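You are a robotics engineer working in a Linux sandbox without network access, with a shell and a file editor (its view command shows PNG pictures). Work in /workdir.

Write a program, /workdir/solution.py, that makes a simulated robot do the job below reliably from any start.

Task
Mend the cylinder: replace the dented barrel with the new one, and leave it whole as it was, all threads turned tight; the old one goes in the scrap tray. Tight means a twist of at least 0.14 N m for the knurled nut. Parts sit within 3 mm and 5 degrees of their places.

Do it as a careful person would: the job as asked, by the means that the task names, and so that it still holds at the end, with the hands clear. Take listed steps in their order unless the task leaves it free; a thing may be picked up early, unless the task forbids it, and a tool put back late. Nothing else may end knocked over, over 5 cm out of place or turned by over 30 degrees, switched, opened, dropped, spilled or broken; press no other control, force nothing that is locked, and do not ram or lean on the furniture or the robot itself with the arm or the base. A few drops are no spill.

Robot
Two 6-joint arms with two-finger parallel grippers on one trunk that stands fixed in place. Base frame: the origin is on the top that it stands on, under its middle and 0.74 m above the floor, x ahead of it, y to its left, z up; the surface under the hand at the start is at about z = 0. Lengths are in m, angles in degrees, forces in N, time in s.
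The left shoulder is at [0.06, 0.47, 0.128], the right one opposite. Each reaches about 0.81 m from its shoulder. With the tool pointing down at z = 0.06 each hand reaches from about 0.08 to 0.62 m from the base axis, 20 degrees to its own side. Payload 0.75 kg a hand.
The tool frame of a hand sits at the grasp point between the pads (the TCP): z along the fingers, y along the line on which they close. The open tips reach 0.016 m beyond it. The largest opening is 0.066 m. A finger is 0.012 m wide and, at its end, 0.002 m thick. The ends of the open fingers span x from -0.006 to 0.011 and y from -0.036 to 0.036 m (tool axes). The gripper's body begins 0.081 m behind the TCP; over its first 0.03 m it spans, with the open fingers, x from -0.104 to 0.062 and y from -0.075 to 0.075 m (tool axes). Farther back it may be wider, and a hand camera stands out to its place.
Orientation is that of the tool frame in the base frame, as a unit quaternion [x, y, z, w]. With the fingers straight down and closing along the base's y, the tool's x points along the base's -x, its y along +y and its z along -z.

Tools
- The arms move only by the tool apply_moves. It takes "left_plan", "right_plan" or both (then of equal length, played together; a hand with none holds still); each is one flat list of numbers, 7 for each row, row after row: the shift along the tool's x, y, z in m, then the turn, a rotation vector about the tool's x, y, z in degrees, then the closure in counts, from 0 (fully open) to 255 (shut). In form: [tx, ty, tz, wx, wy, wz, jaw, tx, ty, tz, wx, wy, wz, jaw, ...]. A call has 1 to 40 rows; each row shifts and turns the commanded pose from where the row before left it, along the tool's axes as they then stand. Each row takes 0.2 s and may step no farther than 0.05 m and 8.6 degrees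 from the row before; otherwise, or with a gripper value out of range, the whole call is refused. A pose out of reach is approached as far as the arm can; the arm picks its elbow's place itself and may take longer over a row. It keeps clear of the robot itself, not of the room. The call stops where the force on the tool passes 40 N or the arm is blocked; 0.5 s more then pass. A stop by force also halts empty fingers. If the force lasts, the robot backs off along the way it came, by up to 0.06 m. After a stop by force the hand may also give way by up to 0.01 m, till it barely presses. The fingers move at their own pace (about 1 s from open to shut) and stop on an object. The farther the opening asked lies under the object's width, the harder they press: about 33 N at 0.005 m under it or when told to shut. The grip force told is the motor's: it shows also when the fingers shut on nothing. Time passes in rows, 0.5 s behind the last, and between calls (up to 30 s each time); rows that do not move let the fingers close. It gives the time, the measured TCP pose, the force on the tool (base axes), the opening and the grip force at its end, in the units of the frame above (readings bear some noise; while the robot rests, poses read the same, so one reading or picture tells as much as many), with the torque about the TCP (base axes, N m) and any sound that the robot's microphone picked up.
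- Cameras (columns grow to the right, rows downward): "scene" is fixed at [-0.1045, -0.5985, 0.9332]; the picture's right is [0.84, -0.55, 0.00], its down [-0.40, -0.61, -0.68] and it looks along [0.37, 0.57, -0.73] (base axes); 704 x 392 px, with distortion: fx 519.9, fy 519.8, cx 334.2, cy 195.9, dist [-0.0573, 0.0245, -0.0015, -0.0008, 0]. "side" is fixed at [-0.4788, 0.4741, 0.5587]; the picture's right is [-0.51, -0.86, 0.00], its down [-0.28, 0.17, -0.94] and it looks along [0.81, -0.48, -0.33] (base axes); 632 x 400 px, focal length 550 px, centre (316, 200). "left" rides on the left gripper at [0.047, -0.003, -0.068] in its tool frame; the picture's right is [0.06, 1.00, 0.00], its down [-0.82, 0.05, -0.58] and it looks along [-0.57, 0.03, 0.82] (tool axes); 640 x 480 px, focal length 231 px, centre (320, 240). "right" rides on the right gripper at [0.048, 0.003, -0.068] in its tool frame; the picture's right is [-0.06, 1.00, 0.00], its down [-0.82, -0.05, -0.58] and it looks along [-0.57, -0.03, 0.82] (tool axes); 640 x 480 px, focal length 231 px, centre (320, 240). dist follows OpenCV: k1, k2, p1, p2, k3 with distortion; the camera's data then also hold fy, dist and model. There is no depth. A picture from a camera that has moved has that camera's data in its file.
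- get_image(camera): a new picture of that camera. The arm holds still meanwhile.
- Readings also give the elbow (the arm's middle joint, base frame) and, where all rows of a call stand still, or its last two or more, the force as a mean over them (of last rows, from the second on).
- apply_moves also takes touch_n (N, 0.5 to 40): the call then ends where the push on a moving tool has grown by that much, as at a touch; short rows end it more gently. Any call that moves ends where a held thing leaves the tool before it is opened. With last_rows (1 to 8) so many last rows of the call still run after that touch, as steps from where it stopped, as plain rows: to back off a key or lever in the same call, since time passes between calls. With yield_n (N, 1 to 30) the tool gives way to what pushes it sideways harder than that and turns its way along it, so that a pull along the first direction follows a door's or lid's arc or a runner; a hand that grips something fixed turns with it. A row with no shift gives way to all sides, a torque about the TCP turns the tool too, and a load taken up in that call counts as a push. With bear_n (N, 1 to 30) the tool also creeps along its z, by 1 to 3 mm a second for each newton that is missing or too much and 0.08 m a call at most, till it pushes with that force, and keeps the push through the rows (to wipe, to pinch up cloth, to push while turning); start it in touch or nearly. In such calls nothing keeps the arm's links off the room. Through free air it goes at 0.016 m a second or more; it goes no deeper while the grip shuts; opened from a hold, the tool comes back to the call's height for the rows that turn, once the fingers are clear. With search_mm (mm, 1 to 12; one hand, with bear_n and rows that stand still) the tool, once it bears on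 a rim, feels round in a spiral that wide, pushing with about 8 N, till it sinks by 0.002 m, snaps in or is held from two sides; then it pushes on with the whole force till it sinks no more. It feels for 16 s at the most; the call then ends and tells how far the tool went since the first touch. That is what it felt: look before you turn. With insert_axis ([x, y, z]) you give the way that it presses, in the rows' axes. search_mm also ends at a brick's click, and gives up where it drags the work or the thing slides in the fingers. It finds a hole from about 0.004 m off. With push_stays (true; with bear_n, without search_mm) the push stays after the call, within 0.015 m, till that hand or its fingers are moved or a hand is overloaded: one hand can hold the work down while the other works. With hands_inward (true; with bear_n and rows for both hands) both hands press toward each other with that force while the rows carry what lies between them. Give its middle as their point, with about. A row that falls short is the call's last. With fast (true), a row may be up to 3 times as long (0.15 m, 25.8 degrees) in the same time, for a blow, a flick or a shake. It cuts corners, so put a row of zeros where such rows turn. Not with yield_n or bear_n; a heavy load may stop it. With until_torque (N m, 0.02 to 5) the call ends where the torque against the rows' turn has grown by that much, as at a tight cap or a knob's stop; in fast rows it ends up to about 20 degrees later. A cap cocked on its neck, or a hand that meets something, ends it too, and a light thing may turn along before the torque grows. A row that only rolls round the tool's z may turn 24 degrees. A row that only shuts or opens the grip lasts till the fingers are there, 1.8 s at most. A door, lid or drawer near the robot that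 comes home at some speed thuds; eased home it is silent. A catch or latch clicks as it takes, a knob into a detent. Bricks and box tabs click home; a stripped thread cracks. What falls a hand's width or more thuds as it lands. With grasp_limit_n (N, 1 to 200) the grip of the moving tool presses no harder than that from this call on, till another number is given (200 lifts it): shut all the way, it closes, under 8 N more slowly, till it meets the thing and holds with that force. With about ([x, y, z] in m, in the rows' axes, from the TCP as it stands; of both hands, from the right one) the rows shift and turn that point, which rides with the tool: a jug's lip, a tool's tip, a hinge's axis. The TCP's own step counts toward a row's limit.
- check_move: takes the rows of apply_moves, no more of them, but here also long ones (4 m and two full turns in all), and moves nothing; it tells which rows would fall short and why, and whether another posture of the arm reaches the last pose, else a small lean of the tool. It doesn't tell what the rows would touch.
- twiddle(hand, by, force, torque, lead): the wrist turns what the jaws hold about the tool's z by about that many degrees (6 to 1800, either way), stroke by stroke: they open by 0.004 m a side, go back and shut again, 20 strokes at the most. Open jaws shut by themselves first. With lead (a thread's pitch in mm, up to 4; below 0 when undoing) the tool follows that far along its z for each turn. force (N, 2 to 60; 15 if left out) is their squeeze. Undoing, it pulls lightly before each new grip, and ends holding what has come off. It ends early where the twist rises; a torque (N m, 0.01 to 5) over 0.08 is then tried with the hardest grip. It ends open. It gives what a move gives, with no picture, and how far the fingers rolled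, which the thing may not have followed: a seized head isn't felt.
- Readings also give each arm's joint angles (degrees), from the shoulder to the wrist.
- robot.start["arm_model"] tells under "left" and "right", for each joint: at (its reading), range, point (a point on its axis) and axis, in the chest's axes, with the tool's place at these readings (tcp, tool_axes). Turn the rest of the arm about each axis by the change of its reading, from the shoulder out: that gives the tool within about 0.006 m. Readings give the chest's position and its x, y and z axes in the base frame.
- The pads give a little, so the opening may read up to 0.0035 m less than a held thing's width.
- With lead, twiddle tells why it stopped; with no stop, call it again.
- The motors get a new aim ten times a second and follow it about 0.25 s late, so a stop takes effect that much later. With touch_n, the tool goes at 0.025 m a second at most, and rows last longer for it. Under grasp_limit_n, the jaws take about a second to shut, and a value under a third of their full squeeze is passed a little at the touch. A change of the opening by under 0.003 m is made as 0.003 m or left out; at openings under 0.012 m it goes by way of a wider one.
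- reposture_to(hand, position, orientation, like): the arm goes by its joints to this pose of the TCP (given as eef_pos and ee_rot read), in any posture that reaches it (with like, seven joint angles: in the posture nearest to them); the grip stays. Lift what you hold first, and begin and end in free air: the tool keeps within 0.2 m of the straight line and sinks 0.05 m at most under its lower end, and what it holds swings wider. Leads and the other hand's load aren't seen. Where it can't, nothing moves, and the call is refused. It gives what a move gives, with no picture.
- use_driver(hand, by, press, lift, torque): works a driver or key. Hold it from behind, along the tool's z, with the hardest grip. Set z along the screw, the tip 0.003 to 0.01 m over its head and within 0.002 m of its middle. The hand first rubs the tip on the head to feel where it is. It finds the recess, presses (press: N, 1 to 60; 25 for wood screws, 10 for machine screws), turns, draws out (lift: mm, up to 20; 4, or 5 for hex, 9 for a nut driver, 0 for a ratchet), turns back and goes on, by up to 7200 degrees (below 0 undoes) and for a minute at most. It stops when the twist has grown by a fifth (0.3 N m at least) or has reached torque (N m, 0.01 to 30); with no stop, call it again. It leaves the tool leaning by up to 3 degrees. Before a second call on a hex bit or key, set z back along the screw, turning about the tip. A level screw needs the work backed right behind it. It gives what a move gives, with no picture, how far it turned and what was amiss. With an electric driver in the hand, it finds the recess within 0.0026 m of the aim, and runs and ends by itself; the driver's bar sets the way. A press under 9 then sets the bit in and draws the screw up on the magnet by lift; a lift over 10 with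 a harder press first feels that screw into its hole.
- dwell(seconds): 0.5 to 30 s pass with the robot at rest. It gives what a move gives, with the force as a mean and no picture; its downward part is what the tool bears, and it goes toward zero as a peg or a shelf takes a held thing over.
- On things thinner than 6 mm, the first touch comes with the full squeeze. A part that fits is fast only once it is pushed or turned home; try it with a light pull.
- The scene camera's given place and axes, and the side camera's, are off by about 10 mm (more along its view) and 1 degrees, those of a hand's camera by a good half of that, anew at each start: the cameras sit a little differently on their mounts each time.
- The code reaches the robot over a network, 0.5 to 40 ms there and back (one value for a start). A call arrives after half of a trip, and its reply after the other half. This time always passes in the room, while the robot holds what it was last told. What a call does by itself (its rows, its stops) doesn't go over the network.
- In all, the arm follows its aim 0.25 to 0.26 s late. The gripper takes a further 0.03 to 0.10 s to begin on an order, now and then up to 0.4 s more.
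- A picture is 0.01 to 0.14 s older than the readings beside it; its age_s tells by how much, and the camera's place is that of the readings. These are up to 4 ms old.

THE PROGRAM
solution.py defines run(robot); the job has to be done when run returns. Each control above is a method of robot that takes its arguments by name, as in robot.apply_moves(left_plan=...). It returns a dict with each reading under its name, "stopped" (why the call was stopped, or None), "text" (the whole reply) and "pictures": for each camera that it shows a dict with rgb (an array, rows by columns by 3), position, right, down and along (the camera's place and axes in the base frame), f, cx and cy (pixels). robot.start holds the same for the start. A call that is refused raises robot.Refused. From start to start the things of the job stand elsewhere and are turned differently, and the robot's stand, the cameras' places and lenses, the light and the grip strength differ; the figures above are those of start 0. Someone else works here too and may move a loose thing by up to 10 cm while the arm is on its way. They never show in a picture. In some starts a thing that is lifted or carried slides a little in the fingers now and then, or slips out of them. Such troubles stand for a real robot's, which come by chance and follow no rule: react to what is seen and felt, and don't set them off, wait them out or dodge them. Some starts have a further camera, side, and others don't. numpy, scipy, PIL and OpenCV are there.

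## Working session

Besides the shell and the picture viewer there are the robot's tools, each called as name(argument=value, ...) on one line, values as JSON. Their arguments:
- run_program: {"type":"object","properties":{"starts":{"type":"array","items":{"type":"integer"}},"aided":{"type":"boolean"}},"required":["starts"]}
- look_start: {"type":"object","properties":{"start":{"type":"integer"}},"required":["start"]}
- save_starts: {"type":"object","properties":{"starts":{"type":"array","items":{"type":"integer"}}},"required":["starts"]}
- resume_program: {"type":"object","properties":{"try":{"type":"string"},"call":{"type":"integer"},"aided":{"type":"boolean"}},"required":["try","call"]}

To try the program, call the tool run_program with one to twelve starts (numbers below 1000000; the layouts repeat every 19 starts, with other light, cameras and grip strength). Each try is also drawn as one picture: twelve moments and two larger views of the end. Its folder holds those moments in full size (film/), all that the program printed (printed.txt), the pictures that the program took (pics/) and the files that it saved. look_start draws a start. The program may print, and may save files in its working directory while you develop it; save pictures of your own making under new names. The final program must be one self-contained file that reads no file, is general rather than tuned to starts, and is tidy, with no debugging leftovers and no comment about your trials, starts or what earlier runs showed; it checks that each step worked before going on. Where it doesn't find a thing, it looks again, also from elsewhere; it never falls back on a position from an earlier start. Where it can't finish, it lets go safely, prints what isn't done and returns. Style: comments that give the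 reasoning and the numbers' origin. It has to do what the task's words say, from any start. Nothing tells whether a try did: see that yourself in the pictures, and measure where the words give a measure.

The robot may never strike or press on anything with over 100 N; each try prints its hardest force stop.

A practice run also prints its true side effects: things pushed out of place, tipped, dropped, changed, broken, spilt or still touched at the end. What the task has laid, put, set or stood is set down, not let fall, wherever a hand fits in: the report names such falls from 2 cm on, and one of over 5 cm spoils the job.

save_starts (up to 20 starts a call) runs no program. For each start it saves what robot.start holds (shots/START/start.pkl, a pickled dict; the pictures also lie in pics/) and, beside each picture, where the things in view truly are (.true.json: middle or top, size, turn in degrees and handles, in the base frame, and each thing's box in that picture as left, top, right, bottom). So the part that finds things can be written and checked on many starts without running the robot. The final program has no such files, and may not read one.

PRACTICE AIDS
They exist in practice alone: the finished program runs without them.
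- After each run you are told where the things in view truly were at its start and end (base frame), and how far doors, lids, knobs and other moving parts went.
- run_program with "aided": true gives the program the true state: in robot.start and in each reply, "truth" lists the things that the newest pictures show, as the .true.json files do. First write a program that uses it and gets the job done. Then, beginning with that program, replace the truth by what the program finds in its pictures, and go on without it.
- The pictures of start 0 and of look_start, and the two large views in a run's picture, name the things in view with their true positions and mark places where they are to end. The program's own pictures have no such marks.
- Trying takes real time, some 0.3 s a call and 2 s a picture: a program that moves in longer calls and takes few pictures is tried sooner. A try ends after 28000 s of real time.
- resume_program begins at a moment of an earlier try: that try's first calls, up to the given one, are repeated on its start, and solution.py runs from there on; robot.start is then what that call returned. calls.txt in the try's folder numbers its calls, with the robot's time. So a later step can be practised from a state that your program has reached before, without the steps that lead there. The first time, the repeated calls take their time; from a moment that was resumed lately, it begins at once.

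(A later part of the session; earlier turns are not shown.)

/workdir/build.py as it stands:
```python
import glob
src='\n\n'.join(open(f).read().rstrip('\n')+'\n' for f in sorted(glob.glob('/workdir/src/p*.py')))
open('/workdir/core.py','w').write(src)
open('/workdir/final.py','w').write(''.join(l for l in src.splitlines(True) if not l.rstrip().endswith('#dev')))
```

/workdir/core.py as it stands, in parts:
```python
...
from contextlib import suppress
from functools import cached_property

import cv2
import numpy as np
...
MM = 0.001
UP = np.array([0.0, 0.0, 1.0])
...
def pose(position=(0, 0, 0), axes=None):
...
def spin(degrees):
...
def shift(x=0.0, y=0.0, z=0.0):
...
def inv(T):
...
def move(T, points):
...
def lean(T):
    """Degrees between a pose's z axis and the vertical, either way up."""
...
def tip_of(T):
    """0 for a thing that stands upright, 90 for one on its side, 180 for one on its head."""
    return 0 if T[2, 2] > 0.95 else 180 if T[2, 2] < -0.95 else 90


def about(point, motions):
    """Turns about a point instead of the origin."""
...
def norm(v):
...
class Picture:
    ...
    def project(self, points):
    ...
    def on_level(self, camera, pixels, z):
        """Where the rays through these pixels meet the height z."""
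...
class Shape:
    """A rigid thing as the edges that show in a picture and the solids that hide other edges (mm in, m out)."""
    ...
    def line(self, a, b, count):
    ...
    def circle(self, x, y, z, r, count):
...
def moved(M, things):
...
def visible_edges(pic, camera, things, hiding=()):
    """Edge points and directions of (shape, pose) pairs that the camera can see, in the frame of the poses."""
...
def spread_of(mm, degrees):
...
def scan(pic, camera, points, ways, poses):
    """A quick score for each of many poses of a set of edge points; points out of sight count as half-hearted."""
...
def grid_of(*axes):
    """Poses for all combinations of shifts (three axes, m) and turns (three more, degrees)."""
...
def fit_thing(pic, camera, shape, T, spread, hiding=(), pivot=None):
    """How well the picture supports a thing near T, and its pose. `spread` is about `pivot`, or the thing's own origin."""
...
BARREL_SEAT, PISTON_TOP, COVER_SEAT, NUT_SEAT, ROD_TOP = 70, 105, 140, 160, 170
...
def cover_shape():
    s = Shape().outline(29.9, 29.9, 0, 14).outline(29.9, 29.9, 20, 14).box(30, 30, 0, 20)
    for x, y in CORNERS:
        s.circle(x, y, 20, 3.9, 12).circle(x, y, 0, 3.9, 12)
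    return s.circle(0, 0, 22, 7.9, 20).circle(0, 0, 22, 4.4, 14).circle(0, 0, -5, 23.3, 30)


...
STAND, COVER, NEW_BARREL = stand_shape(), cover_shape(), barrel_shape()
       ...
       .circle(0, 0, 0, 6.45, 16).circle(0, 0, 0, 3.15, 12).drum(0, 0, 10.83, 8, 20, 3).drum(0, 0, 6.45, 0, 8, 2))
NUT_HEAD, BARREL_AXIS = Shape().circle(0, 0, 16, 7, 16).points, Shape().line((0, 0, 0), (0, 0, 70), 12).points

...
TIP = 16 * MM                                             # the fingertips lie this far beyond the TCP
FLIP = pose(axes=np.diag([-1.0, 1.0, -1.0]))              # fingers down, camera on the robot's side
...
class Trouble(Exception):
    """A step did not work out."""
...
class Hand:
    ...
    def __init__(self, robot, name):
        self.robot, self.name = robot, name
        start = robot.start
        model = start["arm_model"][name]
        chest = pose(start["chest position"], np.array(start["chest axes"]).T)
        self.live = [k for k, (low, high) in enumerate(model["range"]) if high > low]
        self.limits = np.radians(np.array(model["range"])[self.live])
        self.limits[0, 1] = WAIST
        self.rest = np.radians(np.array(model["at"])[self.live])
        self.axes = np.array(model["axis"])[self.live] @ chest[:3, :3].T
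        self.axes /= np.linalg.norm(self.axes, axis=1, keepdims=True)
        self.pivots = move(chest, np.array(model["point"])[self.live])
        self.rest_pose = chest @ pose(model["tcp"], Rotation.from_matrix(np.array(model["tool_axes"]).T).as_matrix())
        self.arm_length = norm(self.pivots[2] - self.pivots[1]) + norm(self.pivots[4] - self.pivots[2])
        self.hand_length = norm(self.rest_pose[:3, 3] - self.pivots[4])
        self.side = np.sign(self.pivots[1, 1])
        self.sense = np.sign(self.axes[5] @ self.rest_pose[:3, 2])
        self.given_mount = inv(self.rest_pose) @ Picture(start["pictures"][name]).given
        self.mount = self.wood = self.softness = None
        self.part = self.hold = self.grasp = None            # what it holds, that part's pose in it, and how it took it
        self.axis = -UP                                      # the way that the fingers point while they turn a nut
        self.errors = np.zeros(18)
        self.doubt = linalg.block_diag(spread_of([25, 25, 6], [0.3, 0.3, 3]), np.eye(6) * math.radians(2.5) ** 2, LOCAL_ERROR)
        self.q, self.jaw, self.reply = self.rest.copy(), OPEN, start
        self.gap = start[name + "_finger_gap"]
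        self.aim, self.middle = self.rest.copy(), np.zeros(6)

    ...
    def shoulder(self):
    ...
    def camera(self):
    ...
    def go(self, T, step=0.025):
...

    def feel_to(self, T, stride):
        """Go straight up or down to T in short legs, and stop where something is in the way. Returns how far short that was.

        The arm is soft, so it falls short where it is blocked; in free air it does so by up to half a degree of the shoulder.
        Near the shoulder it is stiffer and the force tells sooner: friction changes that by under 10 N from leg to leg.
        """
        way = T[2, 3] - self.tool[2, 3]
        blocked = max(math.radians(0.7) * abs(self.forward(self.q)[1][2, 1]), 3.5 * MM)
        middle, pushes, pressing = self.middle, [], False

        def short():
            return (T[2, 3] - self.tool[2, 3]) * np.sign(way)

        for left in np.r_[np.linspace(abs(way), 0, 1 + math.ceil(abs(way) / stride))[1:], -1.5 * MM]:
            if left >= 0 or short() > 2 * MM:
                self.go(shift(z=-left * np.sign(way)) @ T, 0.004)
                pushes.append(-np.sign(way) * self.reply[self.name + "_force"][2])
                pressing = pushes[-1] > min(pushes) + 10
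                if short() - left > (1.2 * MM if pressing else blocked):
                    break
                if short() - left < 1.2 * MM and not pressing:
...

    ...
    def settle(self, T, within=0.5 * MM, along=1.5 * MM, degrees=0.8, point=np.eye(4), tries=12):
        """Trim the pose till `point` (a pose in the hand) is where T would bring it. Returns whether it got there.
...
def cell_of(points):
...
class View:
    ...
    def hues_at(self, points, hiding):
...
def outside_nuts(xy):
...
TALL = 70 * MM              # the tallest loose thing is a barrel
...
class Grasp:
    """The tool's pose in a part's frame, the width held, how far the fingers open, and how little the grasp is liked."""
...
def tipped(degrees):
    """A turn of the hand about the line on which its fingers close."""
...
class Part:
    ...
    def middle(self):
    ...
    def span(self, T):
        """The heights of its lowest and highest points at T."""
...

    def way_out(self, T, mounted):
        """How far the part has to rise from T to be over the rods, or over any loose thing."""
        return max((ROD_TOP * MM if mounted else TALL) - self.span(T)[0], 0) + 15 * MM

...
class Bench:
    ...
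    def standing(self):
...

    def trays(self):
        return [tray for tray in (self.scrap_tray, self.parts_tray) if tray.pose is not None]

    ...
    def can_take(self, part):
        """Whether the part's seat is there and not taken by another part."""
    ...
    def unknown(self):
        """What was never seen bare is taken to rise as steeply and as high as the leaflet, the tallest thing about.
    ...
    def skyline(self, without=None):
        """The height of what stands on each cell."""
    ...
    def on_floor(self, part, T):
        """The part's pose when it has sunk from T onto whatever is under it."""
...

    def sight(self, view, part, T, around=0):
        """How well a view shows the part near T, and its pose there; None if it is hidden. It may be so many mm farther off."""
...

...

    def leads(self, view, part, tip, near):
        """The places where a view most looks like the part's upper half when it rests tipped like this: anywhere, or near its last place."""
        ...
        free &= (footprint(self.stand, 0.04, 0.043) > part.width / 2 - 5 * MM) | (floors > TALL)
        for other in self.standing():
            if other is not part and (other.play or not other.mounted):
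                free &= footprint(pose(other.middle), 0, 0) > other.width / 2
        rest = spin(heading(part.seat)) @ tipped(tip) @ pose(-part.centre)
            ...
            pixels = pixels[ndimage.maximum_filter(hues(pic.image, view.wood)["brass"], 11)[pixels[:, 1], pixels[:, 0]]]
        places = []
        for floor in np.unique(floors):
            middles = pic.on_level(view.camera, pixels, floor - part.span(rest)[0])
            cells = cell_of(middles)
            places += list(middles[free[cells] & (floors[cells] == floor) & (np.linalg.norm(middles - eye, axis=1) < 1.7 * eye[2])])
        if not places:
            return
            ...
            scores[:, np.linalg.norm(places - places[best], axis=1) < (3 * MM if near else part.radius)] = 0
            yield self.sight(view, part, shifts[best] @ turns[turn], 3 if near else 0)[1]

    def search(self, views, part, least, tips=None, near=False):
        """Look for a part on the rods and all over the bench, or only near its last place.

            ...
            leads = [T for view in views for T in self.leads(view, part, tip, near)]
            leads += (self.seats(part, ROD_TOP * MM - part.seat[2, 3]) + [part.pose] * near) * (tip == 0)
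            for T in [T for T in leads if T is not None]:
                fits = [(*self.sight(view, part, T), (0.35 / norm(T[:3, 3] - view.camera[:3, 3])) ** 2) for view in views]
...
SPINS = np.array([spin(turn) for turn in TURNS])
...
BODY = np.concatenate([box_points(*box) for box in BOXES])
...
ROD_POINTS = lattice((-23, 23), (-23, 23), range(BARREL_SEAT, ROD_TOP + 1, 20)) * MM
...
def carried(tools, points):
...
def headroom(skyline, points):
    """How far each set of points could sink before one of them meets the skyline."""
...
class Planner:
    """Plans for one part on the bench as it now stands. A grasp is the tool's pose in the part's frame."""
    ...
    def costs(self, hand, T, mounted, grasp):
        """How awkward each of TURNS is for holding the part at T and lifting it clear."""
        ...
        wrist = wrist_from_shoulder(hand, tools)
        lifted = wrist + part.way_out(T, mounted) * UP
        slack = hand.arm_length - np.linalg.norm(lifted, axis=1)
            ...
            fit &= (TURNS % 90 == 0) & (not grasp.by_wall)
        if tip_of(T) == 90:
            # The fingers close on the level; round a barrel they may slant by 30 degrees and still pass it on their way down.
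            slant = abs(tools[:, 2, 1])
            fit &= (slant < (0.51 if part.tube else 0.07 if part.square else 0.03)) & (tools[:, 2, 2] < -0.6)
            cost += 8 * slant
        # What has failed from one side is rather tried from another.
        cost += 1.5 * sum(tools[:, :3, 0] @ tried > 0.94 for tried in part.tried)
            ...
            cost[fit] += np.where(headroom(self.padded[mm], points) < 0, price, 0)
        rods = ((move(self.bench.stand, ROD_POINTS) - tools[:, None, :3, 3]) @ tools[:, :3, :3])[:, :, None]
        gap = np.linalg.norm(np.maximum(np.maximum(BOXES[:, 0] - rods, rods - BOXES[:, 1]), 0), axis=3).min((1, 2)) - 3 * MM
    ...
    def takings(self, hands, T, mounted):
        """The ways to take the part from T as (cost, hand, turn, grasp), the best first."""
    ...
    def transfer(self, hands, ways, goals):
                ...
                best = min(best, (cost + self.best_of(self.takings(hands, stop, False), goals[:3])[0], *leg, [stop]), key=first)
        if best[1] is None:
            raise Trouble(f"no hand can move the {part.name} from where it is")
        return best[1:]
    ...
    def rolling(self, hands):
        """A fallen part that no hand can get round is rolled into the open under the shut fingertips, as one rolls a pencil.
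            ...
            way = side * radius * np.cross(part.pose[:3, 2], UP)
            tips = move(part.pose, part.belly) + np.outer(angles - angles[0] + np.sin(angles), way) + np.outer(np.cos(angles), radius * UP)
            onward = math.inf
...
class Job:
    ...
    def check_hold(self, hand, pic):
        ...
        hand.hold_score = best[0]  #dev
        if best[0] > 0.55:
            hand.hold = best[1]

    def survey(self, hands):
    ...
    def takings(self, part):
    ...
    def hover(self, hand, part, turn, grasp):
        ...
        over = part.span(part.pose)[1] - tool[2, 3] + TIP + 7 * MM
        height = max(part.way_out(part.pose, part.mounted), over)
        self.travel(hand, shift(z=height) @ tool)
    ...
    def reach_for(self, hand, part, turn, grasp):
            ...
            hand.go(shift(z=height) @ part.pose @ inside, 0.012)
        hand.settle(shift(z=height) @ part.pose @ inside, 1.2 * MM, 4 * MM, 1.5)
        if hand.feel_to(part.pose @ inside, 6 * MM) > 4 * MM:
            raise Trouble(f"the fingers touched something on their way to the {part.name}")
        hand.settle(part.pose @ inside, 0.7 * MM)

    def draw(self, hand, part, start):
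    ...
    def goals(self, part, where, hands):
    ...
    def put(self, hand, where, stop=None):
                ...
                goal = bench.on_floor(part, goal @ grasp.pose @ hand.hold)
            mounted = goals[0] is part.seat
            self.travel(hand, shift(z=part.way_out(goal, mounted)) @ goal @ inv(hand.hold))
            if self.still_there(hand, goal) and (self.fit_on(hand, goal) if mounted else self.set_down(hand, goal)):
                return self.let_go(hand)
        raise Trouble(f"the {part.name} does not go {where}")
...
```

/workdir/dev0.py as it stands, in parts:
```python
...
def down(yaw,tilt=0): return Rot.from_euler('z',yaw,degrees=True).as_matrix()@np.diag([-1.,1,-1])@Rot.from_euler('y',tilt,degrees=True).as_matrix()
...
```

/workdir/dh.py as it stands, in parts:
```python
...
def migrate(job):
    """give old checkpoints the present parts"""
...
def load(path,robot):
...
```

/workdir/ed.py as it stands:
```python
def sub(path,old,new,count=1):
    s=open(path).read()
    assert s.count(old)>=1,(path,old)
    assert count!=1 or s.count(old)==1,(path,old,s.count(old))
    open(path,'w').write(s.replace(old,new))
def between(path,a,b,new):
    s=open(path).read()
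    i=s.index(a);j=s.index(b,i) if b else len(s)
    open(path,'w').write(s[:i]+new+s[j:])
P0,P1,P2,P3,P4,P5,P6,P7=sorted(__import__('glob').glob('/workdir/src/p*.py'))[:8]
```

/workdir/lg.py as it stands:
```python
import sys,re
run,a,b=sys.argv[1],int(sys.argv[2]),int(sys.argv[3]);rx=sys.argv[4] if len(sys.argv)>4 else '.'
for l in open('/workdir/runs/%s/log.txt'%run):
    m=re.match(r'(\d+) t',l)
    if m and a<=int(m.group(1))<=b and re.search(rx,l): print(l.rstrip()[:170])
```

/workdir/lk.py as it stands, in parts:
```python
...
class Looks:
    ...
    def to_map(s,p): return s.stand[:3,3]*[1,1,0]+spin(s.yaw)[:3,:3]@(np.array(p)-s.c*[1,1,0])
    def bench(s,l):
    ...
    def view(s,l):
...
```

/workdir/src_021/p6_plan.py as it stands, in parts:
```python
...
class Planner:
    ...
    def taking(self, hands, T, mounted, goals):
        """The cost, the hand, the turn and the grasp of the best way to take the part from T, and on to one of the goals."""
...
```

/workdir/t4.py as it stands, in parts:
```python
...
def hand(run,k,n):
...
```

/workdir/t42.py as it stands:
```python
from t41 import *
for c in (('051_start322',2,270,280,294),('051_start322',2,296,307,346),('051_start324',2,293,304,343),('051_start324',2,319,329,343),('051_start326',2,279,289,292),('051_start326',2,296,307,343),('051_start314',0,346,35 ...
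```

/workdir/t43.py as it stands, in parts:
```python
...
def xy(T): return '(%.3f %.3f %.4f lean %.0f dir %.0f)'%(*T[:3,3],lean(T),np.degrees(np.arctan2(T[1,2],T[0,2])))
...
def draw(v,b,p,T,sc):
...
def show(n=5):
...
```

```bash
cd /workdir; cat > e12.py <<'E'
from ed import *
sub(P2,'.circle(0, 0, -5, 23.3, 30)','.circle(0, 0, -4.5, 22.7, 30)')
sub(P2,'''NUT_HEAD, BARREL_AXIS = Shape().circle(0, 0, 16, 7, 16).points, Shape().line((0, 0, 0), (0, 0, 70), 12).points''',
 '''SPOT, BARREL_AXIS = Shape().circle(0, 0, 0, 7, 16).points, Shape().line((0, 0, 0), (0, 0, 70), 12).points   # where colours are judged''')
sub(P0,'''    """0 for a thing that stands upright, 90 for one on its side, 180 for one on its head."""
    return 0 if T[2, 2] > 0.95 else 180 if T[2, 2] < -0.95 else 90''','''    """0 for a thing that is nearest to upright, 90 for one on its side, 180 for one on its head."""
    return 90 if lean(T) > 45 else 0 if T[2, 2] > 0 else 180''')
sub(P5,'''    def way_out(self, T, mounted):
        """How far the part has to rise from T to be over the rods, or over any loose thing."""
        return max((ROD_TOP * MM if mounted else TALL) - self.span(T)[0], 0) + 15 * MM''','''    def way_out(self, T):
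        """How far the part has to rise from T to be over any loose thing or, if it is up on the cylinder, over the rods."""
        low = self.span(T)[0]
        return max((ROD_TOP * MM if low > 50 * MM else TALL) - low, 0) + 15 * MM''')
sub(P6,'part.way_out(T, mounted)','part.way_out(T)')
sub(P7,'part.way_out(part.pose, part.mounted)','part.way_out(part.pose)',2)
sub(P7,'part.way_out(goal, mounted)','part.way_out(goal)')
between(P5,'''    def sight(self''','''    def leads(self''','''    def likeness(self, view, part, T, hiding):
        """How far the colours at T bear the part out, as a factor and a bonus for its edges' score."""
        # From afar a nut has few edges, which print or a knot in the wood can mimic; its brass they cannot.
        if part.play:
            head = view.hues_at(move(T, SPOT + 16 * MM * UP), hiding)
            return min(1.0, 1.5 - np.mean(head["seen"] & ~head["brass"])), 0.0
        if part.tube and tip_of(T) != 90:
            return 1.0, 0.0
        # A tray's rim can pass for a part on its side, but a true part's crest is never painted, except for the band's quarter.
        crest = move(T, BARREL_AXIS) + part.radius * UP if part.tube else SPOT + [*move(T, part.centre)[:2], part.span(T)[1]]
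        crest = view.hues_at(crest, hiding)
        # The polished barrel mirrors the wood along its outline, which then hardly shows, but not along its crest.
        return min(1.0, 1.4 - np.mean(crest["red"] | crest["blue"])), part.tube * (0.12 - 0.2 * np.mean(crest["wood"]))

    def sight(self, view, part, T, around=0):
        """How well a view shows the part near T, and its pose there; None if it is hidden. It may be so many mm farther off."""
        others = [(STAND, self.stand)] + [(other.shape, other.pose) for other in self.standing() if other is not part] + view.hiding
        turns = part.square or tip_of(T) == 90

        def fitted(T, leaning=0.5):
            spread = spread_of([4, 4, 1.5 + leaning / 3], [leaning, leaning, 5 if turns else 0.01])
            score, T = fit_thing(view.pic, view.camera, part.shape, T, spread, others, pose(move(T, part.centre)))
            factor, bonus = self.likeness(view, part, T, others)
            # The fit may have slid onto another part of the same kind.
            if any(norm(other.middle - move(T, part.centre)) < 15 * MM for other in self.standing() if other is not part):
                factor = 0.0
            return (score + bonus) * factor - leaning / 100, T

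        def likeliest(T, motions):
            poses = about(move(T, part.centre), motions) @ T
            return list(poses[np.argsort(-scan(view.pic, view.camera, points, ways, poses))[:3]])

        points, ways = visible_edges(view.pic, inv(T) @ view.camera, [(part.shape, np.eye(4))], moved(inv(T), others))
        if len(points) < 20:
            return 0.0, None
        best = fitted(T)
        if around and best[0] < 0.8:
            shifts = np.arange(-around, around + 0.1, 1.0) * MM
            motions = grid_of(shifts, shifts, [0], [0], [0], range(-12, 13, 3) if turns else [0])
            best = max([best] + [fitted(T) for T in likeliest(T, motions)], key=first)
            guesses = [best[1]]
            if part.laid is None:
                # After a fall it may lie askew on a rim or on another part, and so be nearer to the camera than it seems.
                towards, leans = view.camera[:3, 3] - move(best[1], part.centre), range(-24, 25, 6)
                motions = grid_of([-2 * MM, 0, 2 * MM], [-2 * MM, 0, 2 * MM], [0], leans, leans, [-5, 0, 5] if turns else [0])
                guesses += likeliest(best[1], np.concatenate([pose(towards / towards[2] * z * MM) @ motions for z in range(-4, 17, 4)]))
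            best = max([best] + [fitted(T, 8) for T in guesses], key=first)
        return best

    def seats(self, part, rise):
        """The part's poses from its seat up the rods."""
        return [part.seat @ shift(z=z) for z in np.arange(0, rise + 1e-6, 3 * MM) if self.can_take(part)]

    def perches(self, part):
        """A barrel can also fall over one rod. It then stands on the block's corner, or leans outward from the piston's top."""
        corners = [self.stand @ spin(yaw) for yaw in range(45, 360, 90) if part.tube and part.laid is None]
        return [corner @ shift(x * MM, 0, z * MM) @ tipped(tip) for corner in corners
                for x, z, tip in ((50, BARREL_SEAT, 0), (22, PISTON_TOP - 8, 15))]

''')
sub(P5,'''            yield self.sight(view, part, shifts[best] @ turns[turn], 3 if near else 0)[1]''',
'''            yield self.sight(view, part, shifts[best] @ turns[turn], 3 if near else 1 if part.square else 0)[1]''')
sub(P5,'''            leads += (self.seats(part, ROD_TOP * MM - part.seat[2, 3]) + [part.pose] * near) * (tip == 0)
''','''            if tip == 0:
                leads += self.seats(part, ROD_TOP * MM - part.seat[2, 3])
                leads += [self.sight(view, part, T, 12)[1] for T in ([part.pose] if near else self.perches(part)) for view in views]
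''')
sub(P6,'''        if tip_of(T) == 90:
            # The fingers close on the level; round a barrel they may slant by 30 degrees and still pass it on their way down.
            slant = abs(tools[:, 2, 1])
            fit &= (slant < (0.51 if part.tube else 0.07 if part.square else 0.03)) & (tools[:, 2, 2] < -0.6)
            cost += 8 * slant
''','''        # The fingers had best close on the level, and beside a lying nut the lower one has no room to do otherwise.
        slant = abs(tools[:, 2, 1])
        fit &= (slant < (0.03 if part.play and tip_of(T) == 90 else 0.51)) & (tools[:, 2, 2] < -0.6)
        cost += 8 * slant
''')
sub(P6,'''        rods = ((move(self.bench.stand, ROD_POINTS)''','''        fingers = move(inv(self.bench.stand), points[:, :-len(BODY)])
        cost[fit] += 8 * ((outside_nuts(fingers[..., :2]) < 0) & (fingers[..., 2] < ROD_TOP * MM)).any(1)
        rods = ((move(self.bench.stand, ROD_POINTS)''')
sub(P3,'''    def feel_to(self, T, stride):
        """Go straight up or down to T in short legs, and stop where something is in the way. Returns how far short that was.
''','''    def feel_to(self, T, stride, slope=UP):
        """Go up or down to T in short legs, and stop where something is in the way. Returns how far short that was.
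''')
sub(P3,'''self.go(shift(z=-left * np.sign(way)) @ T, 0.004)''','''self.go(pose(-left * np.sign(way) * slope) @ T, 0.004)''')
sub(P7,'''        hand.settle(shift(z=height) @ part.pose @ inside, 1.2 * MM, 4 * MM, 1.5)
        if hand.feel_to(part.pose @ inside, 6 * MM) > 4 * MM:
            raise Trouble(f"the fingers touched something on their way to the {part.name}")
        hand.settle(part.pose @ inside, 0.7 * MM)
''','''        # Fingers that close aslant have to come down in their own plane to pass the part.
        tool = part.pose @ inside
        slope = (UP - tool[2, 1] * tool[:3, 1]) / (1 - tool[2, 1] ** 2)
        hand.settle(pose(height * slope) @ tool, 1.2 * MM, 4 * MM, 1.5)
        if hand.feel_to(tool, 6 * MM, slope) > 4 * MM:
            raise Trouble(f"the fingers touched something on their way to the {part.name}")
        hand.settle(tool, 0.7 * MM)
''')
E
PYTHONPATH=. python3 e12.py; python3 build.py; time python3 t42.py
```

```text
051_start322 5 far 0.79 (0.290 0.388 0.0350 lean 25 tip 180) err [ 1.  0. -1.] 24 s
   near 0.93 (0.289 0.388 0.0371 lean 21 tip 180) err [-1.  1.  1.] 4 s
051_start322 5 far 0.78 (0.290 0.388 0.0351 lean 24 tip 180) err [ 1.  0. -1.] 25 s
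   near 0.81 (0.289 0.388 0.0365 lean 21 tip 180) err [-1.  1.  1.] 5 s
051_start324 5 far 0.77 (0.283 0.446 0.0330 lean 11 tip 180) err [-0.  0.  3.] 23 s
   near 0.85 (0.283 0.448 0.0313 lean 12 tip 180) err [0. 2. 1.] 4 s
051_start324 5 far 0.61 (0.695 -0.055 0.0210 lean 31 tip 0) err [ 414. -500.    6.] 48 s
   near none
051_start326 5 far 0.87 (0.308 0.362 0.0331 lean 19 tip 180) err [-1.  0.  1.] 24 s
   near 0.80 (0.309 0.362 0.0312 lean 18 tip 180) err [ 0.  1. -1.] 4 s
051_start326 5 far 0.88 (0.308 0.362 0.0334 lean 19 tip 180) err [-1.  0.  1.] 24 s
   near 0.82 (0.309 0.362 0.0315 lean 19 tip 180) err [ 0.  1. -1.] 4 s
051_start314 5 far 0.68 (0.517 -0.094 0.0251 lean 90 tip 90) err [ 293.  -45. -104.] 14 s
051_start318 5 far 0.78 (0.230 0.065 0.0696 lean 0 tip 0) err [-0. -0. -0.] 13 s
real	3m38.152s
user	3m36.907s
sys	0m0.165s
```

```bash
cd /workdir; cat > t45.py <<'E'
from t43 import *
K=Looks('051_start314');ls=[l for l in K.L if 346<=l['n']<=367];B=K.bench(ls[-1]);p=B.old;p.pose,p.mounted,p.laid=None,False,None;p.shape=NEW_BARREL
true=K.to_map([t for l in ls for t in l['truth'] if t['name']=='dented barrel'][-1]['centre']);print(true,B.stand[:3,3])
for l in ls:
    v=K.view(l);c=[(*B.sight(v,p,T,12),k) for k,T in enumerate(B.perches(p))];sc,T,k=max(c,key=first)
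    if T is None: continue
    print(l['n'],k,'%.2f'%sc,xy(T),((move(T,p.centre)-true)*1e3).round(0));draw(v,B,p,T,sc)
show()
E
python3 t45.py
```

```text
[ 0.2251 -0.0144  0.129 ] [0.2487 0.0101 0.    ]
348 5 0.78 (0.219 -0.013 0.0897 lean 12 dir -111) [-8. -5. -5.]
350 5 0.69 (0.237 -0.012 0.1030 lean 25 dir -143) [ 0. -6.  6.]
352 6 0.32 (0.277 -0.040 0.0898 lean 23 dir -169) [ 38. -28.  -7.]
356 2 0.49 (0.210 0.060 0.0702 lean 1 dir -10) [-15.  75. -24.]
359 5 0.68 (0.237 -0.005 0.0942 lean 28 dir -135) [ 0. -2. -4.]
361 5 0.79 (0.238 -0.001 0.1005 lean 31 dir -134) [0. 0. 2.]
363 0 0.65 (0.273 0.093 0.0932 lean 43 dir -54) [ 61.  88. -10.]
365 2 0.41 (0.215 0.043 0.0673 lean 23 dir 42) [ -0.  66. -29.]
367 5 0.71 (0.238 0.001 0.1022 lean 31 dir -133) [1. 2. 3.]
```

View /workdir/v/m.png

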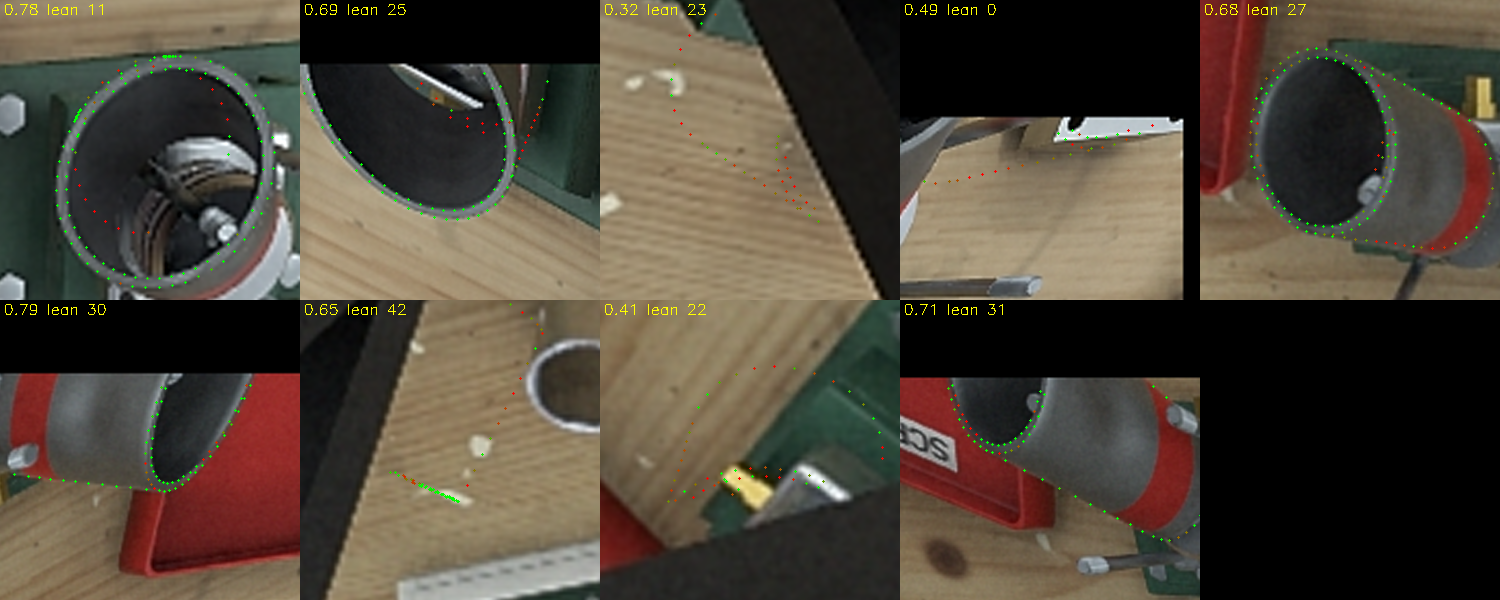

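```bash
cd /workdir; cat > e13.py <<'E'
from ed import *
sub(P5,'''It then stands on the block's corner, or leans outward from the piston's top."""''','''It then stands on the block's corner, or on the piston, leaning as far as the rod lets it."""''')
sub(P5,'(22, PISTON_TOP - 8, 15)','(15, PISTON_TOP - 6, 31)')
sub(P5,'''            if any(norm(other.middle - move(T, part.centre)) < 15 * MM for other in self.standing() if other is not part):
                factor = 0.0''','''            if any(norm(other.middle - move(T, part.centre)) < 15 * MM for other in self.rivals(part)):
                factor = 0.0''')
sub(P5,'''        for other in self.standing():
            if other is not part and (other.play or not other.mounted):
''','''        for other in self.rivals(part):
            if other.play or not other.mounted:
''')
sub(P5,'''    def trays(self):''','''    def rivals(self, part):
        """The parts that this one cannot be lying on top of, so that what shows in their places is not it."""
        return [other for other in self.standing() if other is not part and (part.play or not other.play)]

    def trays(self):''')
E
PYTHONPATH=. python3 e13.py; python3 build.py; python3 t41.py 051_start324 2 319 329 343; python3 t41.py 051_start314 0 346 356; python3 t41.py 051_start314 0 346 367
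```

```text
051_start324 5 far 0.61 (0.695 -0.055 0.0210 lean 31 tip 0) err [ 414. -500.    6.] 47 s
   near none
051_start314 5 far 0.86 (0.239 -0.001 0.0997 lean 31 tip 0) err [1. 0. 1.] 7 s
051_start314 10 far 0.84 (0.238 -0.002 0.1005 lean 31 tip 0) err [ 1. -0.  1.] 21 s
```

```bash
cd /workdir; cat > t46.py <<'E'
from t43 import *
K=Looks('051_start324');ls=[l for l in K.L if 319<=l['n']<=329];B=K.bench(ls[-1]);p=B.cover;p.pose,p.mounted,p.laid=None,False,None
true=K.to_map([t for l in K.L if l['n']<329 for t in l['truth'] if t['name']=='end cover'][-1]['centre']);print(true)
for l in ls:
    v=K.view(l);print(l['n'],l['hand'],v.pic.project(move(inv(v.camera),true)),[((move(T,p.centre)-true)*1e3).round(0).tolist() for T in B.leads(v,p,180,False) if T is not None])
E
python3 t46.py
```

```text
[0.2849 0.446  0.022 ]
321 right [653.5699 153.6969] [[415.0, -503.0, -8.0], [248.0, -507.0, -10.0], [229.0, -439.0, -9.0], [-31.0, -221.0, -9.0]]
323 right [-546.2981 -608.172 ] [[-311.0, -412.0, -9.0], [-339.0, -811.0, -10.0], [-357.0, -404.0, -9.0], [-389.0, -813.0, -9.0]]
325 right [581.8246 282.7948] [[267.0, -498.0, -13.0], [214.0, -310.0, -13.0], [247.0, -442.0, -13.0], [207.0, -357.0, -12.0]]
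327 right [526.1108 326.7885] [[197.0, -343.0, 8.0], [229.0, -441.0, -9.0], [243.0, -502.0, -7.0], [215.0, -393.0, -9.0]]
329 right [770.0398  82.4451] [[150.0, -210.0, -5.0], [399.0, -494.0, 9.0], [256.0, -504.0, -9.0], [65.0, -400.0, -15.0]]
```

```bash
cd /workdir; cat > e14.py <<'E'
from ed import *
sub(P5,'''        places = []
        for floor in np.unique(floors):
            middles = pic.on_level(view.camera, pixels, floor - part.span(rest)[0])
            cells = cell_of(middles)
''','''        places, unknown = [], self.unknown()
        for floor in np.unique(floors):
            middles = pic.on_level(view.camera, pixels, floor - part.span(rest)[0])
            # The leaflet shows pictures of the parts, so no sight line may pass through it.
            lines = np.linspace(eye, middles, 8)[3:-1]
            middles = middles[(lines[..., 2] > unknown[cell_of(lines)] - 0.03).all(0)]
            cells = cell_of(middles)
''')
E
PYTHONPATH=. python3 e14.py; python3 build.py; python3 t41.py 051_start324 2 319 329; python3 lg.py 051_start326 660 700 'SAY|search|TAKE' | cut -c1-130; cat t17.py; cat lay.py | head -30
```

```text
051_start324 5 far 0.60 (0.546 -0.056 0.0199 lean 33 tip 180) err [ 256. -504.   -9.] 47 s
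664 t1958  TAKE new barrel left turn 213 tilt 6 WALL (0.168 0.120 -0.0013 -3)
685 t1999 SAY injected slip; looking again
696 t2024   search new barrel  0.91 (0.165 0.089 0.0243 axis 70 TIP 90) best raw 0.91
696 t2024 SAY no hand reaches the new barrel; looking again
from dh import *
def lying(p,b,x,y,axis):
    T=b.stand@shift(x,y)@spin(axis)@tipped(90)@pose(-p.centre);return shift(z=-p.span(T)[0])@T
for run in ('033_start75','033_start64'):
  spy,job=pickle.load(open(f'runs/{run}/step6.pkl','rb'));migrate(job);b=job.bench;p=b.new
  for sx in (-1,1):
    for ax in (90,75,60,45,0):
        out=[]
        for d in (69,72,75,80,85,90,95,100,110):
            p.pose=lying(p,b,sx*d*MM,0.007,ax);p.mounted=False
            pts=move(inv(b.stand)@p.pose,p.hull)
            if (abs(pts[:,0])<.04).any(): out.append('  x ');continue
            ways=Planner(b,p).takings(job.hands,p.pose,False)
            out.append('%4.0f'%ways[0][0] if ways else '  - ')
        print(run,sx,ax,' '.join(out))
import json,glob,pickle,numpy as np
def layout(k):
    T={}
    for f in sorted(glob.glob(f'/workdir/shots/{k}/pics/*.true.json')):
        for t in json.load(open(f))['things']:
            if 'centre' in t and t['name']!='knurled nut': T[t['name']]=t
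    return T
if __name__=='__main__':
  for k in range(19):
    T=layout(k);s=pickle.load(open(f'shots/{k}/start.pkl','rb'))
    f=lambda n:'%s'%((tuple(round(x,3) for x in T[n]['centre'][:2])+(int(T[n]['yaw']),)) if n in T else None,)
    print(k,'cyl',f('end cover'),'new',f('new barrel'),'parts',f('blue parts tray'),'scrap',f('scrap tray'),'leaf',f('leaflet'),'L',np.round(s['left_eef_pos'],2),'R',np.round(s['right_eef_pos'],2),set(T)-{'end cover','new barrel','blue parts tray','scrap tray','leaflet','dented barrel'} or '')
```

```bash
cd /workdir; cat > t47.py <<'E'
"""for each layout: lying new barrels near its start place: take / roll / none"""
from dh import *
import glob,re
best={}
for p in sorted(glob.glob('runs/0*_start*/step6.pkl')):
    if int(p[5:8])>=36: best[int(re.search(r'start(\d+)',p).group(1))%19]=p
def poses(b,p,seed,count):
    r=np.random.default_rng(seed);home=p.pose[:3,3];sky=b.skyline(p);out=[]
    while len(out)<count:
        a=r.uniform(0,360);d=r.uniform(.01,.06)
        T=shift(*home[:2])@spin(a)@shift(d,0,0)@spin(r.normal(0,35))@tipped(90)@pose(-p.centre);T=b.on_floor(p,T)
        pts=np.concatenate([move(T,p.hull+z*UP) for z in (0,)]+[move(T,p.hull[:32]+z*UP) for z in (.017,.035,.052)])
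        if (pts[:,2]-sky[cell_of(pts)]).min()>-.002: out.append(T)
    return out
if __name__=='__main__':
  for k in [int(a) for a in sys.argv[1:]] or sorted(best):
    spy,job=pickle.load(open(best[k],'rb'));migrate(job);b=job.bench;p=b.new;home=p.pose[:3,3];res='';bad=[]
    for T in poses(b,p,k,16):
        p.pose=T;pl=Planner(b,p)
        if pl.takings(job.hands,T,False): res+='T';continue
        try: pl.rolling(job.hands);res+='r'
        except Trouble: res+='-';bad.append((*((p.middle-b.stand[:3,3])[:2]*1e3).astype(int).tolist(),int(np.degrees(np.arctan2(T[1,2],T[0,2]))%180)))
    print(k,best[k][5:17],b.stand[:2,3].round(3),((home-b.stand[:3,3])[:2]*1e3).round(0),res,bad,flush=True)
E
(python3 t47.py 0 1 2 3 4 5 6 7 8 9 > /tmp/a.txt 2>&1 &) ; python3 t47.py 10 11 12 13 14 15 16 17 18 > /tmp/b.txt 2>&1; sleep 20; cat /tmp/a.txt /tmp/b.txt
```

```text
0 046_start304 [0.24  0.064] [88. 71.] TTTTTTTTTTTTTTTT []
1 046_start305 [0.222 0.133] [ 115. -106.] TTTTTTTTTTTTTTTT []
2 046_start306 [0.233 0.031] [ -9. 140.] TTTTTTTTTTTTTTTT []
3 051_start326 [0.255 0.129] [-87.  -9.] TTTT-TTTTTTTTTTT [(-97, 1, 124)]
4 046_start308 [ 0.179 -0.023] [ 96. 154.] TTTTTTTTTTTTTTTT []
5 051_start328 [0.232 0.136] [142. -58.] TTTTTTTTTTTTTTTT []
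6 046_start310 [0.225 0.124] [-191.   48.] rTTTTTTTTTTTTTTT []
7 046_start311 [0.243 0.017] [-100.   75.] TTTTTTTTTTTTTTTT []
8 051_start312 [ 0.194 -0.04 ] [-15. 150.] TTTTTTTTTTTTTTTT []
9 051_start313 [0.247 0.124] [ 91. -90.] TTTTTTTTTTTTTTTT []
10 042_start143 [0.248 0.01 ] [93. 96.] TTTTTTTTTTTTTTTT []
11 051_start315 [0.228 0.033] [94. 93.] TTTTTTTTTTTTTTTT []
12 051_start316 [0.245 0.127] [ 97. -17.] TTTTTTTTTTTTTTTT []
13 049_start317 [0.248 0.087] [-138.   99.] TTTTTTTTTTTTTTTT []
14 051_start318 [0.252 0.108] [-140.   30.] TTTTTTTTTT-TTTTT [(-97, 8, 118)]
15 051_start319 [0.174 0.078] [132. -82.] TTTTTTTTTTTTTTTT []
16 051_start320 [0.24  0.121] [ 46. 180.] TTTTTTTTTTTTTTTT []
17 046_start302 [ 0.188 -0.023] [ 38. 137.] TTTTTTTTTTTTTTTT []
18 046_start303 [0.246 0.109] [-83. -40.] TTTTTTTTTTTTTTTT []
```

```bash
cd /workdir; cat > t48.py <<'E'
from dh import *
spy,job=pickle.load(open('runs/051_start326/step6.pkl','rb'));migrate(job);b=job.bench;p=b.new
print([(q.name,q.middle[:2].round(3)) for q in b.standing()],[h.shoulder.round(3) for h in job.hands])
def lying(x,y,axis):
    T=shift(*b.stand[:2,3])@shift(x*MM,y*MM)@spin(axis)@tipped(90)@pose(-p.centre);return shift(z=-p.span(T)[0])@T
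for ax in (70,90,110,124,150):
  for y in (-20,0,20,40):
    out=[]
    for x in (-72,-78,-90,-100,-110,-125,-140,-160):
        p.pose=lying(x,y,ax);pl=Planner(b,p);w=pl.takings(job.hands,p.pose,False)
        if w: out.append('%3.0f'%w[0][0]);continue
        try: pl.rolling(job.hands);out.append('  r')
        except Trouble: out.append('  -')
    print(ax,y,*out,flush=True)
E
python3 t48.py
```

```text
[('dented barrel', array([ 0.232, -0.183])), ('new barrel', array([0.168, 0.12 ])), ('end cover', array([0.435, 0.395])), ('nut 1', array([0.318, 0.416])), ('nut 2', array([0.324, 0.477])), ('nut 3', array([0.17 , 0.286])), ('nut 4', array([0.215, 0.27 ]))] [array([ 0.05 , -0.46 ,  0.128]), array([0.105, 0.483, 0.128])]
70 -20   -   -  25  15  11  10   8   6
70 0   -   -   -  26  11   6   6   5
70 20   r   r   -  11   8   5   4   5
70 40   r   r  10   8   6   4   4   5
90 -20   r   r   -  14  10   9   8   8
90 0   -   -   -  24  14   8   7   7
90 20   r  15  10   7   7   6   6   6
90 40   r  13   8   5   4   4   4   5
110 -20   r   r   r  13  10   8   8   8
110 0   -   -  17   -  14   8   7   7
110 20   r  14  15  10   7   6   6   6
110 40  10  14   9   5   4   4   4   4
124 -20   r   r  29  16  13  10   7   9
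124 0   -  25   -   -  24   9   5   6
124 20   r  14   r  20  12   6   6   6
124 40  14  14  22  11   9   6   5   5
150 -20   -   r  20  17   9   8   5   5
150 0   -   r  16   8   8   7   6   6
150 20  19  24   6  10   8   6   6   5
150 40  13  12   9   7   6   5   6   5
```

```bash
cd /workdir; cat > t49.py <<'E'
from dh import *
spy,job=pickle.load(open('runs/051_start326/step6.pkl','rb'));migrate(job);b=job.bench;p=b.new;hands=job.hands
def lying(x,y,axis):
    T=shift(*b.stand[:2,3])@shift(x*MM,y*MM)@spin(axis)@tipped(90)@pose(-p.centre);return shift(z=-p.span(T)[0])@T
for c in ((-78,-7,70),(-72,0,90),(-90,0,90),(-100,0,110),(-97,1,124),(-72,-20,70)):
  p.pose=lying(*c);self=Planner(b,p);part=p
  for a0,a1 in ((-35,35),(-18,18),(-5,35)):
    radius,angles=part.width/2,np.radians(np.linspace(a0,a1,12));out=[]
    for side in (1,-1):
        way=side*radius*np.cross(part.pose[:3,2],UP)
        if way[0]>0: continue
        for along in (0,.022,-.022):
            mid=move(part.pose,part.belly+along*UP)
            tips=mid+np.outer(angles-angles[0]+np.sin(angles),way)+np.outer(np.cos(angles),radius*UP);best=math.inf
            for hand in hands:
                for tilt in range(-45,46,15):
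                    grasp=Grasp(shift(z=tips[0,2])@FLIP@tipped(tilt)@shift(-3*MM,0,-TIP),0.,0.)
                    best=min(best,sum(self.costs(hand,shift(*tip[:2]),False,grasp) for tip in tips[[0,-1]]).min())
            out.append('%.0f'%best)
    print(c,a0,a1,out,flush=True)
E
python3 t49.py
```

```text
(-78, -7, 70) -35 35 ['inf', 'inf', '9']
(-78, -7, 70) -18 18 ['inf', '6', '4']
(-78, -7, 70) -5 35 ['inf', '6', '8']
(-72, 0, 90) -35 35 ['inf', '8', '13']
(-72, 0, 90) -18 18 ['inf', '4', '8']
(-72, 0, 90) -5 35 ['19', '4', '6']
(-90, 0, 90) -35 35 ['inf', '7', 'inf']
(-90, 0, 90) -18 18 ['inf', '4', '5']
(-90, 0, 90) -5 35 ['inf', '5', '6']
(-100, 0, 110) -35 35 ['inf', '12', '11']
(-100, 0, 110) -18 18 ['inf', '8', '4']
(-100, 0, 110) -5 35 ['14', 'inf', '4']
(-97, 1, 124) -35 35 ['inf', '26', '9']
(-97, 1, 124) -18 18 ['inf', '7', '4']
(-97, 1, 124) -5 35 ['inf', 'inf', '4']
(-72, -20, 70) -35 35 ['inf', 'inf', '4']
(-72, -20, 70) -18 18 ['9', 'inf', '3']
(-72, -20, 70) -5 35 ['8', 'inf', '3']
```

```bash
cd /workdir; cat > e15.py <<'E'
from ed import *
sub(P0,'''from functools import cached_property
''','''from functools import cached_property
from itertools import product
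''')
between(P6,'''            tips = move(part.pose, part.belly) + np.outer''','''        if best[1] is None:
            raise Trouble(f"no hand reaches''','''            arc = np.outer(angles - angles[0] + np.sin(angles), way) + np.outer(np.cos(angles), radius * UP)
            onward = math.inf
            for rolls in (1, 2, 3):
                there = pose(rolls * np.ptp(angles) * way) @ part.pose
                if headroom(self.skyline, carried(there[None], part.hull))[0] < -5 * MM:
                    break
                onward = min([onward] + [taking[0] + 10 * rolls for taking in self.takings(hands, there, False)])
            # A barrel is long enough to be touched nearer to one end, where the hand may have more room.
            for hand, tilt, along in product(hands, range(-45, 46, 15), (0, -20, 20) if part.tube else [0]) if onward < math.inf else ():
                tips = move(part.pose, part.belly + along * MM * UP) + arc
                grasp = Grasp(shift(z=tips[0, 2]) @ FLIP @ tipped(tilt) @ shift(-3 * MM, 0, -TIP), 0.0, 0.0)
                cost = sum(self.costs(hand, shift(*tip[:2]), False, grasp) for tip in tips[[0, -1]])
                tool = shift(z=-tips[0, 2]) @ SPINS[cost.argmin()] @ grasp.pose
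                cost = cost.min() + onward + abs(tilt) / 15 + abs(along) / 10
                best = min(best, (cost, hand, grasp, np.array([pose(tip) @ tool for tip in tips])), key=first)
''')
sub(P3,'''        self.axis = -UP    ''','''        self.sees_hold = False                               # whether the last picture bore that pose out
        self.axis = -UP    ''')
sub(P7,'''        if best[0] > 0.55:
            hand.hold = best[1]
''','''        hand.sees_hold = best[0] > 0.55
        if hand.sees_hold:
            hand.hold = best[1]
''')
sub(P7,'''            mounted = goals[0] is part.seat
''','''            mounted = goals[0] is part.seat
            if mounted and not hand.sees_hold:
                raise Trouble(f"the {part.name} has turned too far in the fingers")
''')
E
PYTHONPATH=. python3 e15.py; python3 build.py; python3 t48.py | head -12; python3 lg.py 051_start316 284 345 'SAY|search|TAKE|hold|PUT|felt|confirm' | cut -c1-130; python3 t36.py 051_start316 299 304
```

```text
[('dented barrel', array([ 0.232, -0.183])), ('new barrel', array([0.168, 0.12 ])), ('end cover', array([0.435, 0.395])), ('nut 1', array([0.318, 0.416])), ('nut 2', array([0.324, 0.477])), ('nut 3', array([0.17 , 0.286])), ('nut 4', array([0.215, 0.27 ]))] [array([ 0.05 , -0.46 ,  0.128]), array([0.105, 0.483, 0.128])]
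70 -20   r   r  25  15  11  10   8   6
70 0   r   r   r  26  11   6   6   5
70 20   r   r   r  11   8   5   4   5
70 40   r   r  10   8   6   4   4   5
90 -20   r   r   r  14  10   9   8   8
90 0   r   r   r  24  14   8   7   7
90 20   r  15  10   7   7   6   6   6
90 40   r  13   8   5   4   4   4   5
110 -20   r   r   r  13  10   8   8   8
110 0   r   r  17   r  14   8   7   7
110 20   r  14  15  10   7   6   6   6
284 t658   search end cover near 0.94 (0.261 0.276 0.0100 axis -1 TIP 15) best raw 0.94
284 t658  TAKE end cover left turn 270 tilt 0  (0.261 0.276 0.0100 axis -1 TIP 15)
286 t664    confirm end cover True 0.95 [0.4 0.3 0.3|0.1 -0.2 0.2] False (0.261 0.276 0.0102 axis -2 TIP 15)
288 t666    confirm end cover True 0.96 [0.2 0.9 0.9|0.2 -0.1 0.0] False (0.261 0.277 0.0111 axis -3 TIP 15)
295 t674   felt 0.0 7 off [-1.   0.2 -0.7]
299 t679    hold 0.39 [0.0 0.0 0.0|0.0 0.0 0.0] 0.0603
299 t679  PUT end cover to one side
302 t683    hold 0.36 [0.0 0.0 0.0|0.0 0.0 0.0] 0.0603
304 t686    hold 0.36 [0.0 0.0 0.0|0.0 0.0 0.0] 0.0603
312 t694   felt 1.3 8 off [ 0.7 -0.2  1.3]
315 t697    confirm end cover True 0.95 [-1.9 2.5 0.7|0.0 0.0 -5.7] False (0.294 0.292 0.0055 -7)
315 t697  TAKE dented barrel left turn 270 tilt 35  (0.245 0.127 0.0700 -1)
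319 t704    confirm dented barrel True 0.97 [0.0 0.0 0.5|0.0 0.0 0.0] True rise 0.5
321 t706    confirm dented barrel True 0.83 [0.0 0.0 -0.4|0.0 0.0 0.0] True rise 0.0
327 t713   felt 0.2 6 off [-0.2 -0.7  0.2]
333 t720   felt 0.0 3 off [-0.3  0.5  0.5]
335 t724    hold 0.84 [1.2 -0.0 -0.9|-0.1 -1.1 0.1] 0.0523
335 t724  PUT dented barrel into the scrap tray
338 t730 SAY injected slip; looking again
299 0.4225145142803219 [ 1.8  0.8 -4.5] [  0.8 -10.9   0.4] lean 15.0516279865672 15.319703411525959
304 0.4068109097912657 [ 1.7  0.6 -3.9] [  1.3 -10.8   0.7] lean 0.6242705102617045 10.570952973562106Traceback (most recent call last):
  File "/workdir/t48.py", line 14, in <module>
    print(ax,y,*out,flush=True)
    ~~~~~^^^^^^^^^^^^^^^^^^^^^^
BrokenPipeError: [Errno 32] Broken pipe
Exception ignored on flushing sys.stdout:
BrokenPipeError: [Errno 32] Broken pipe
```

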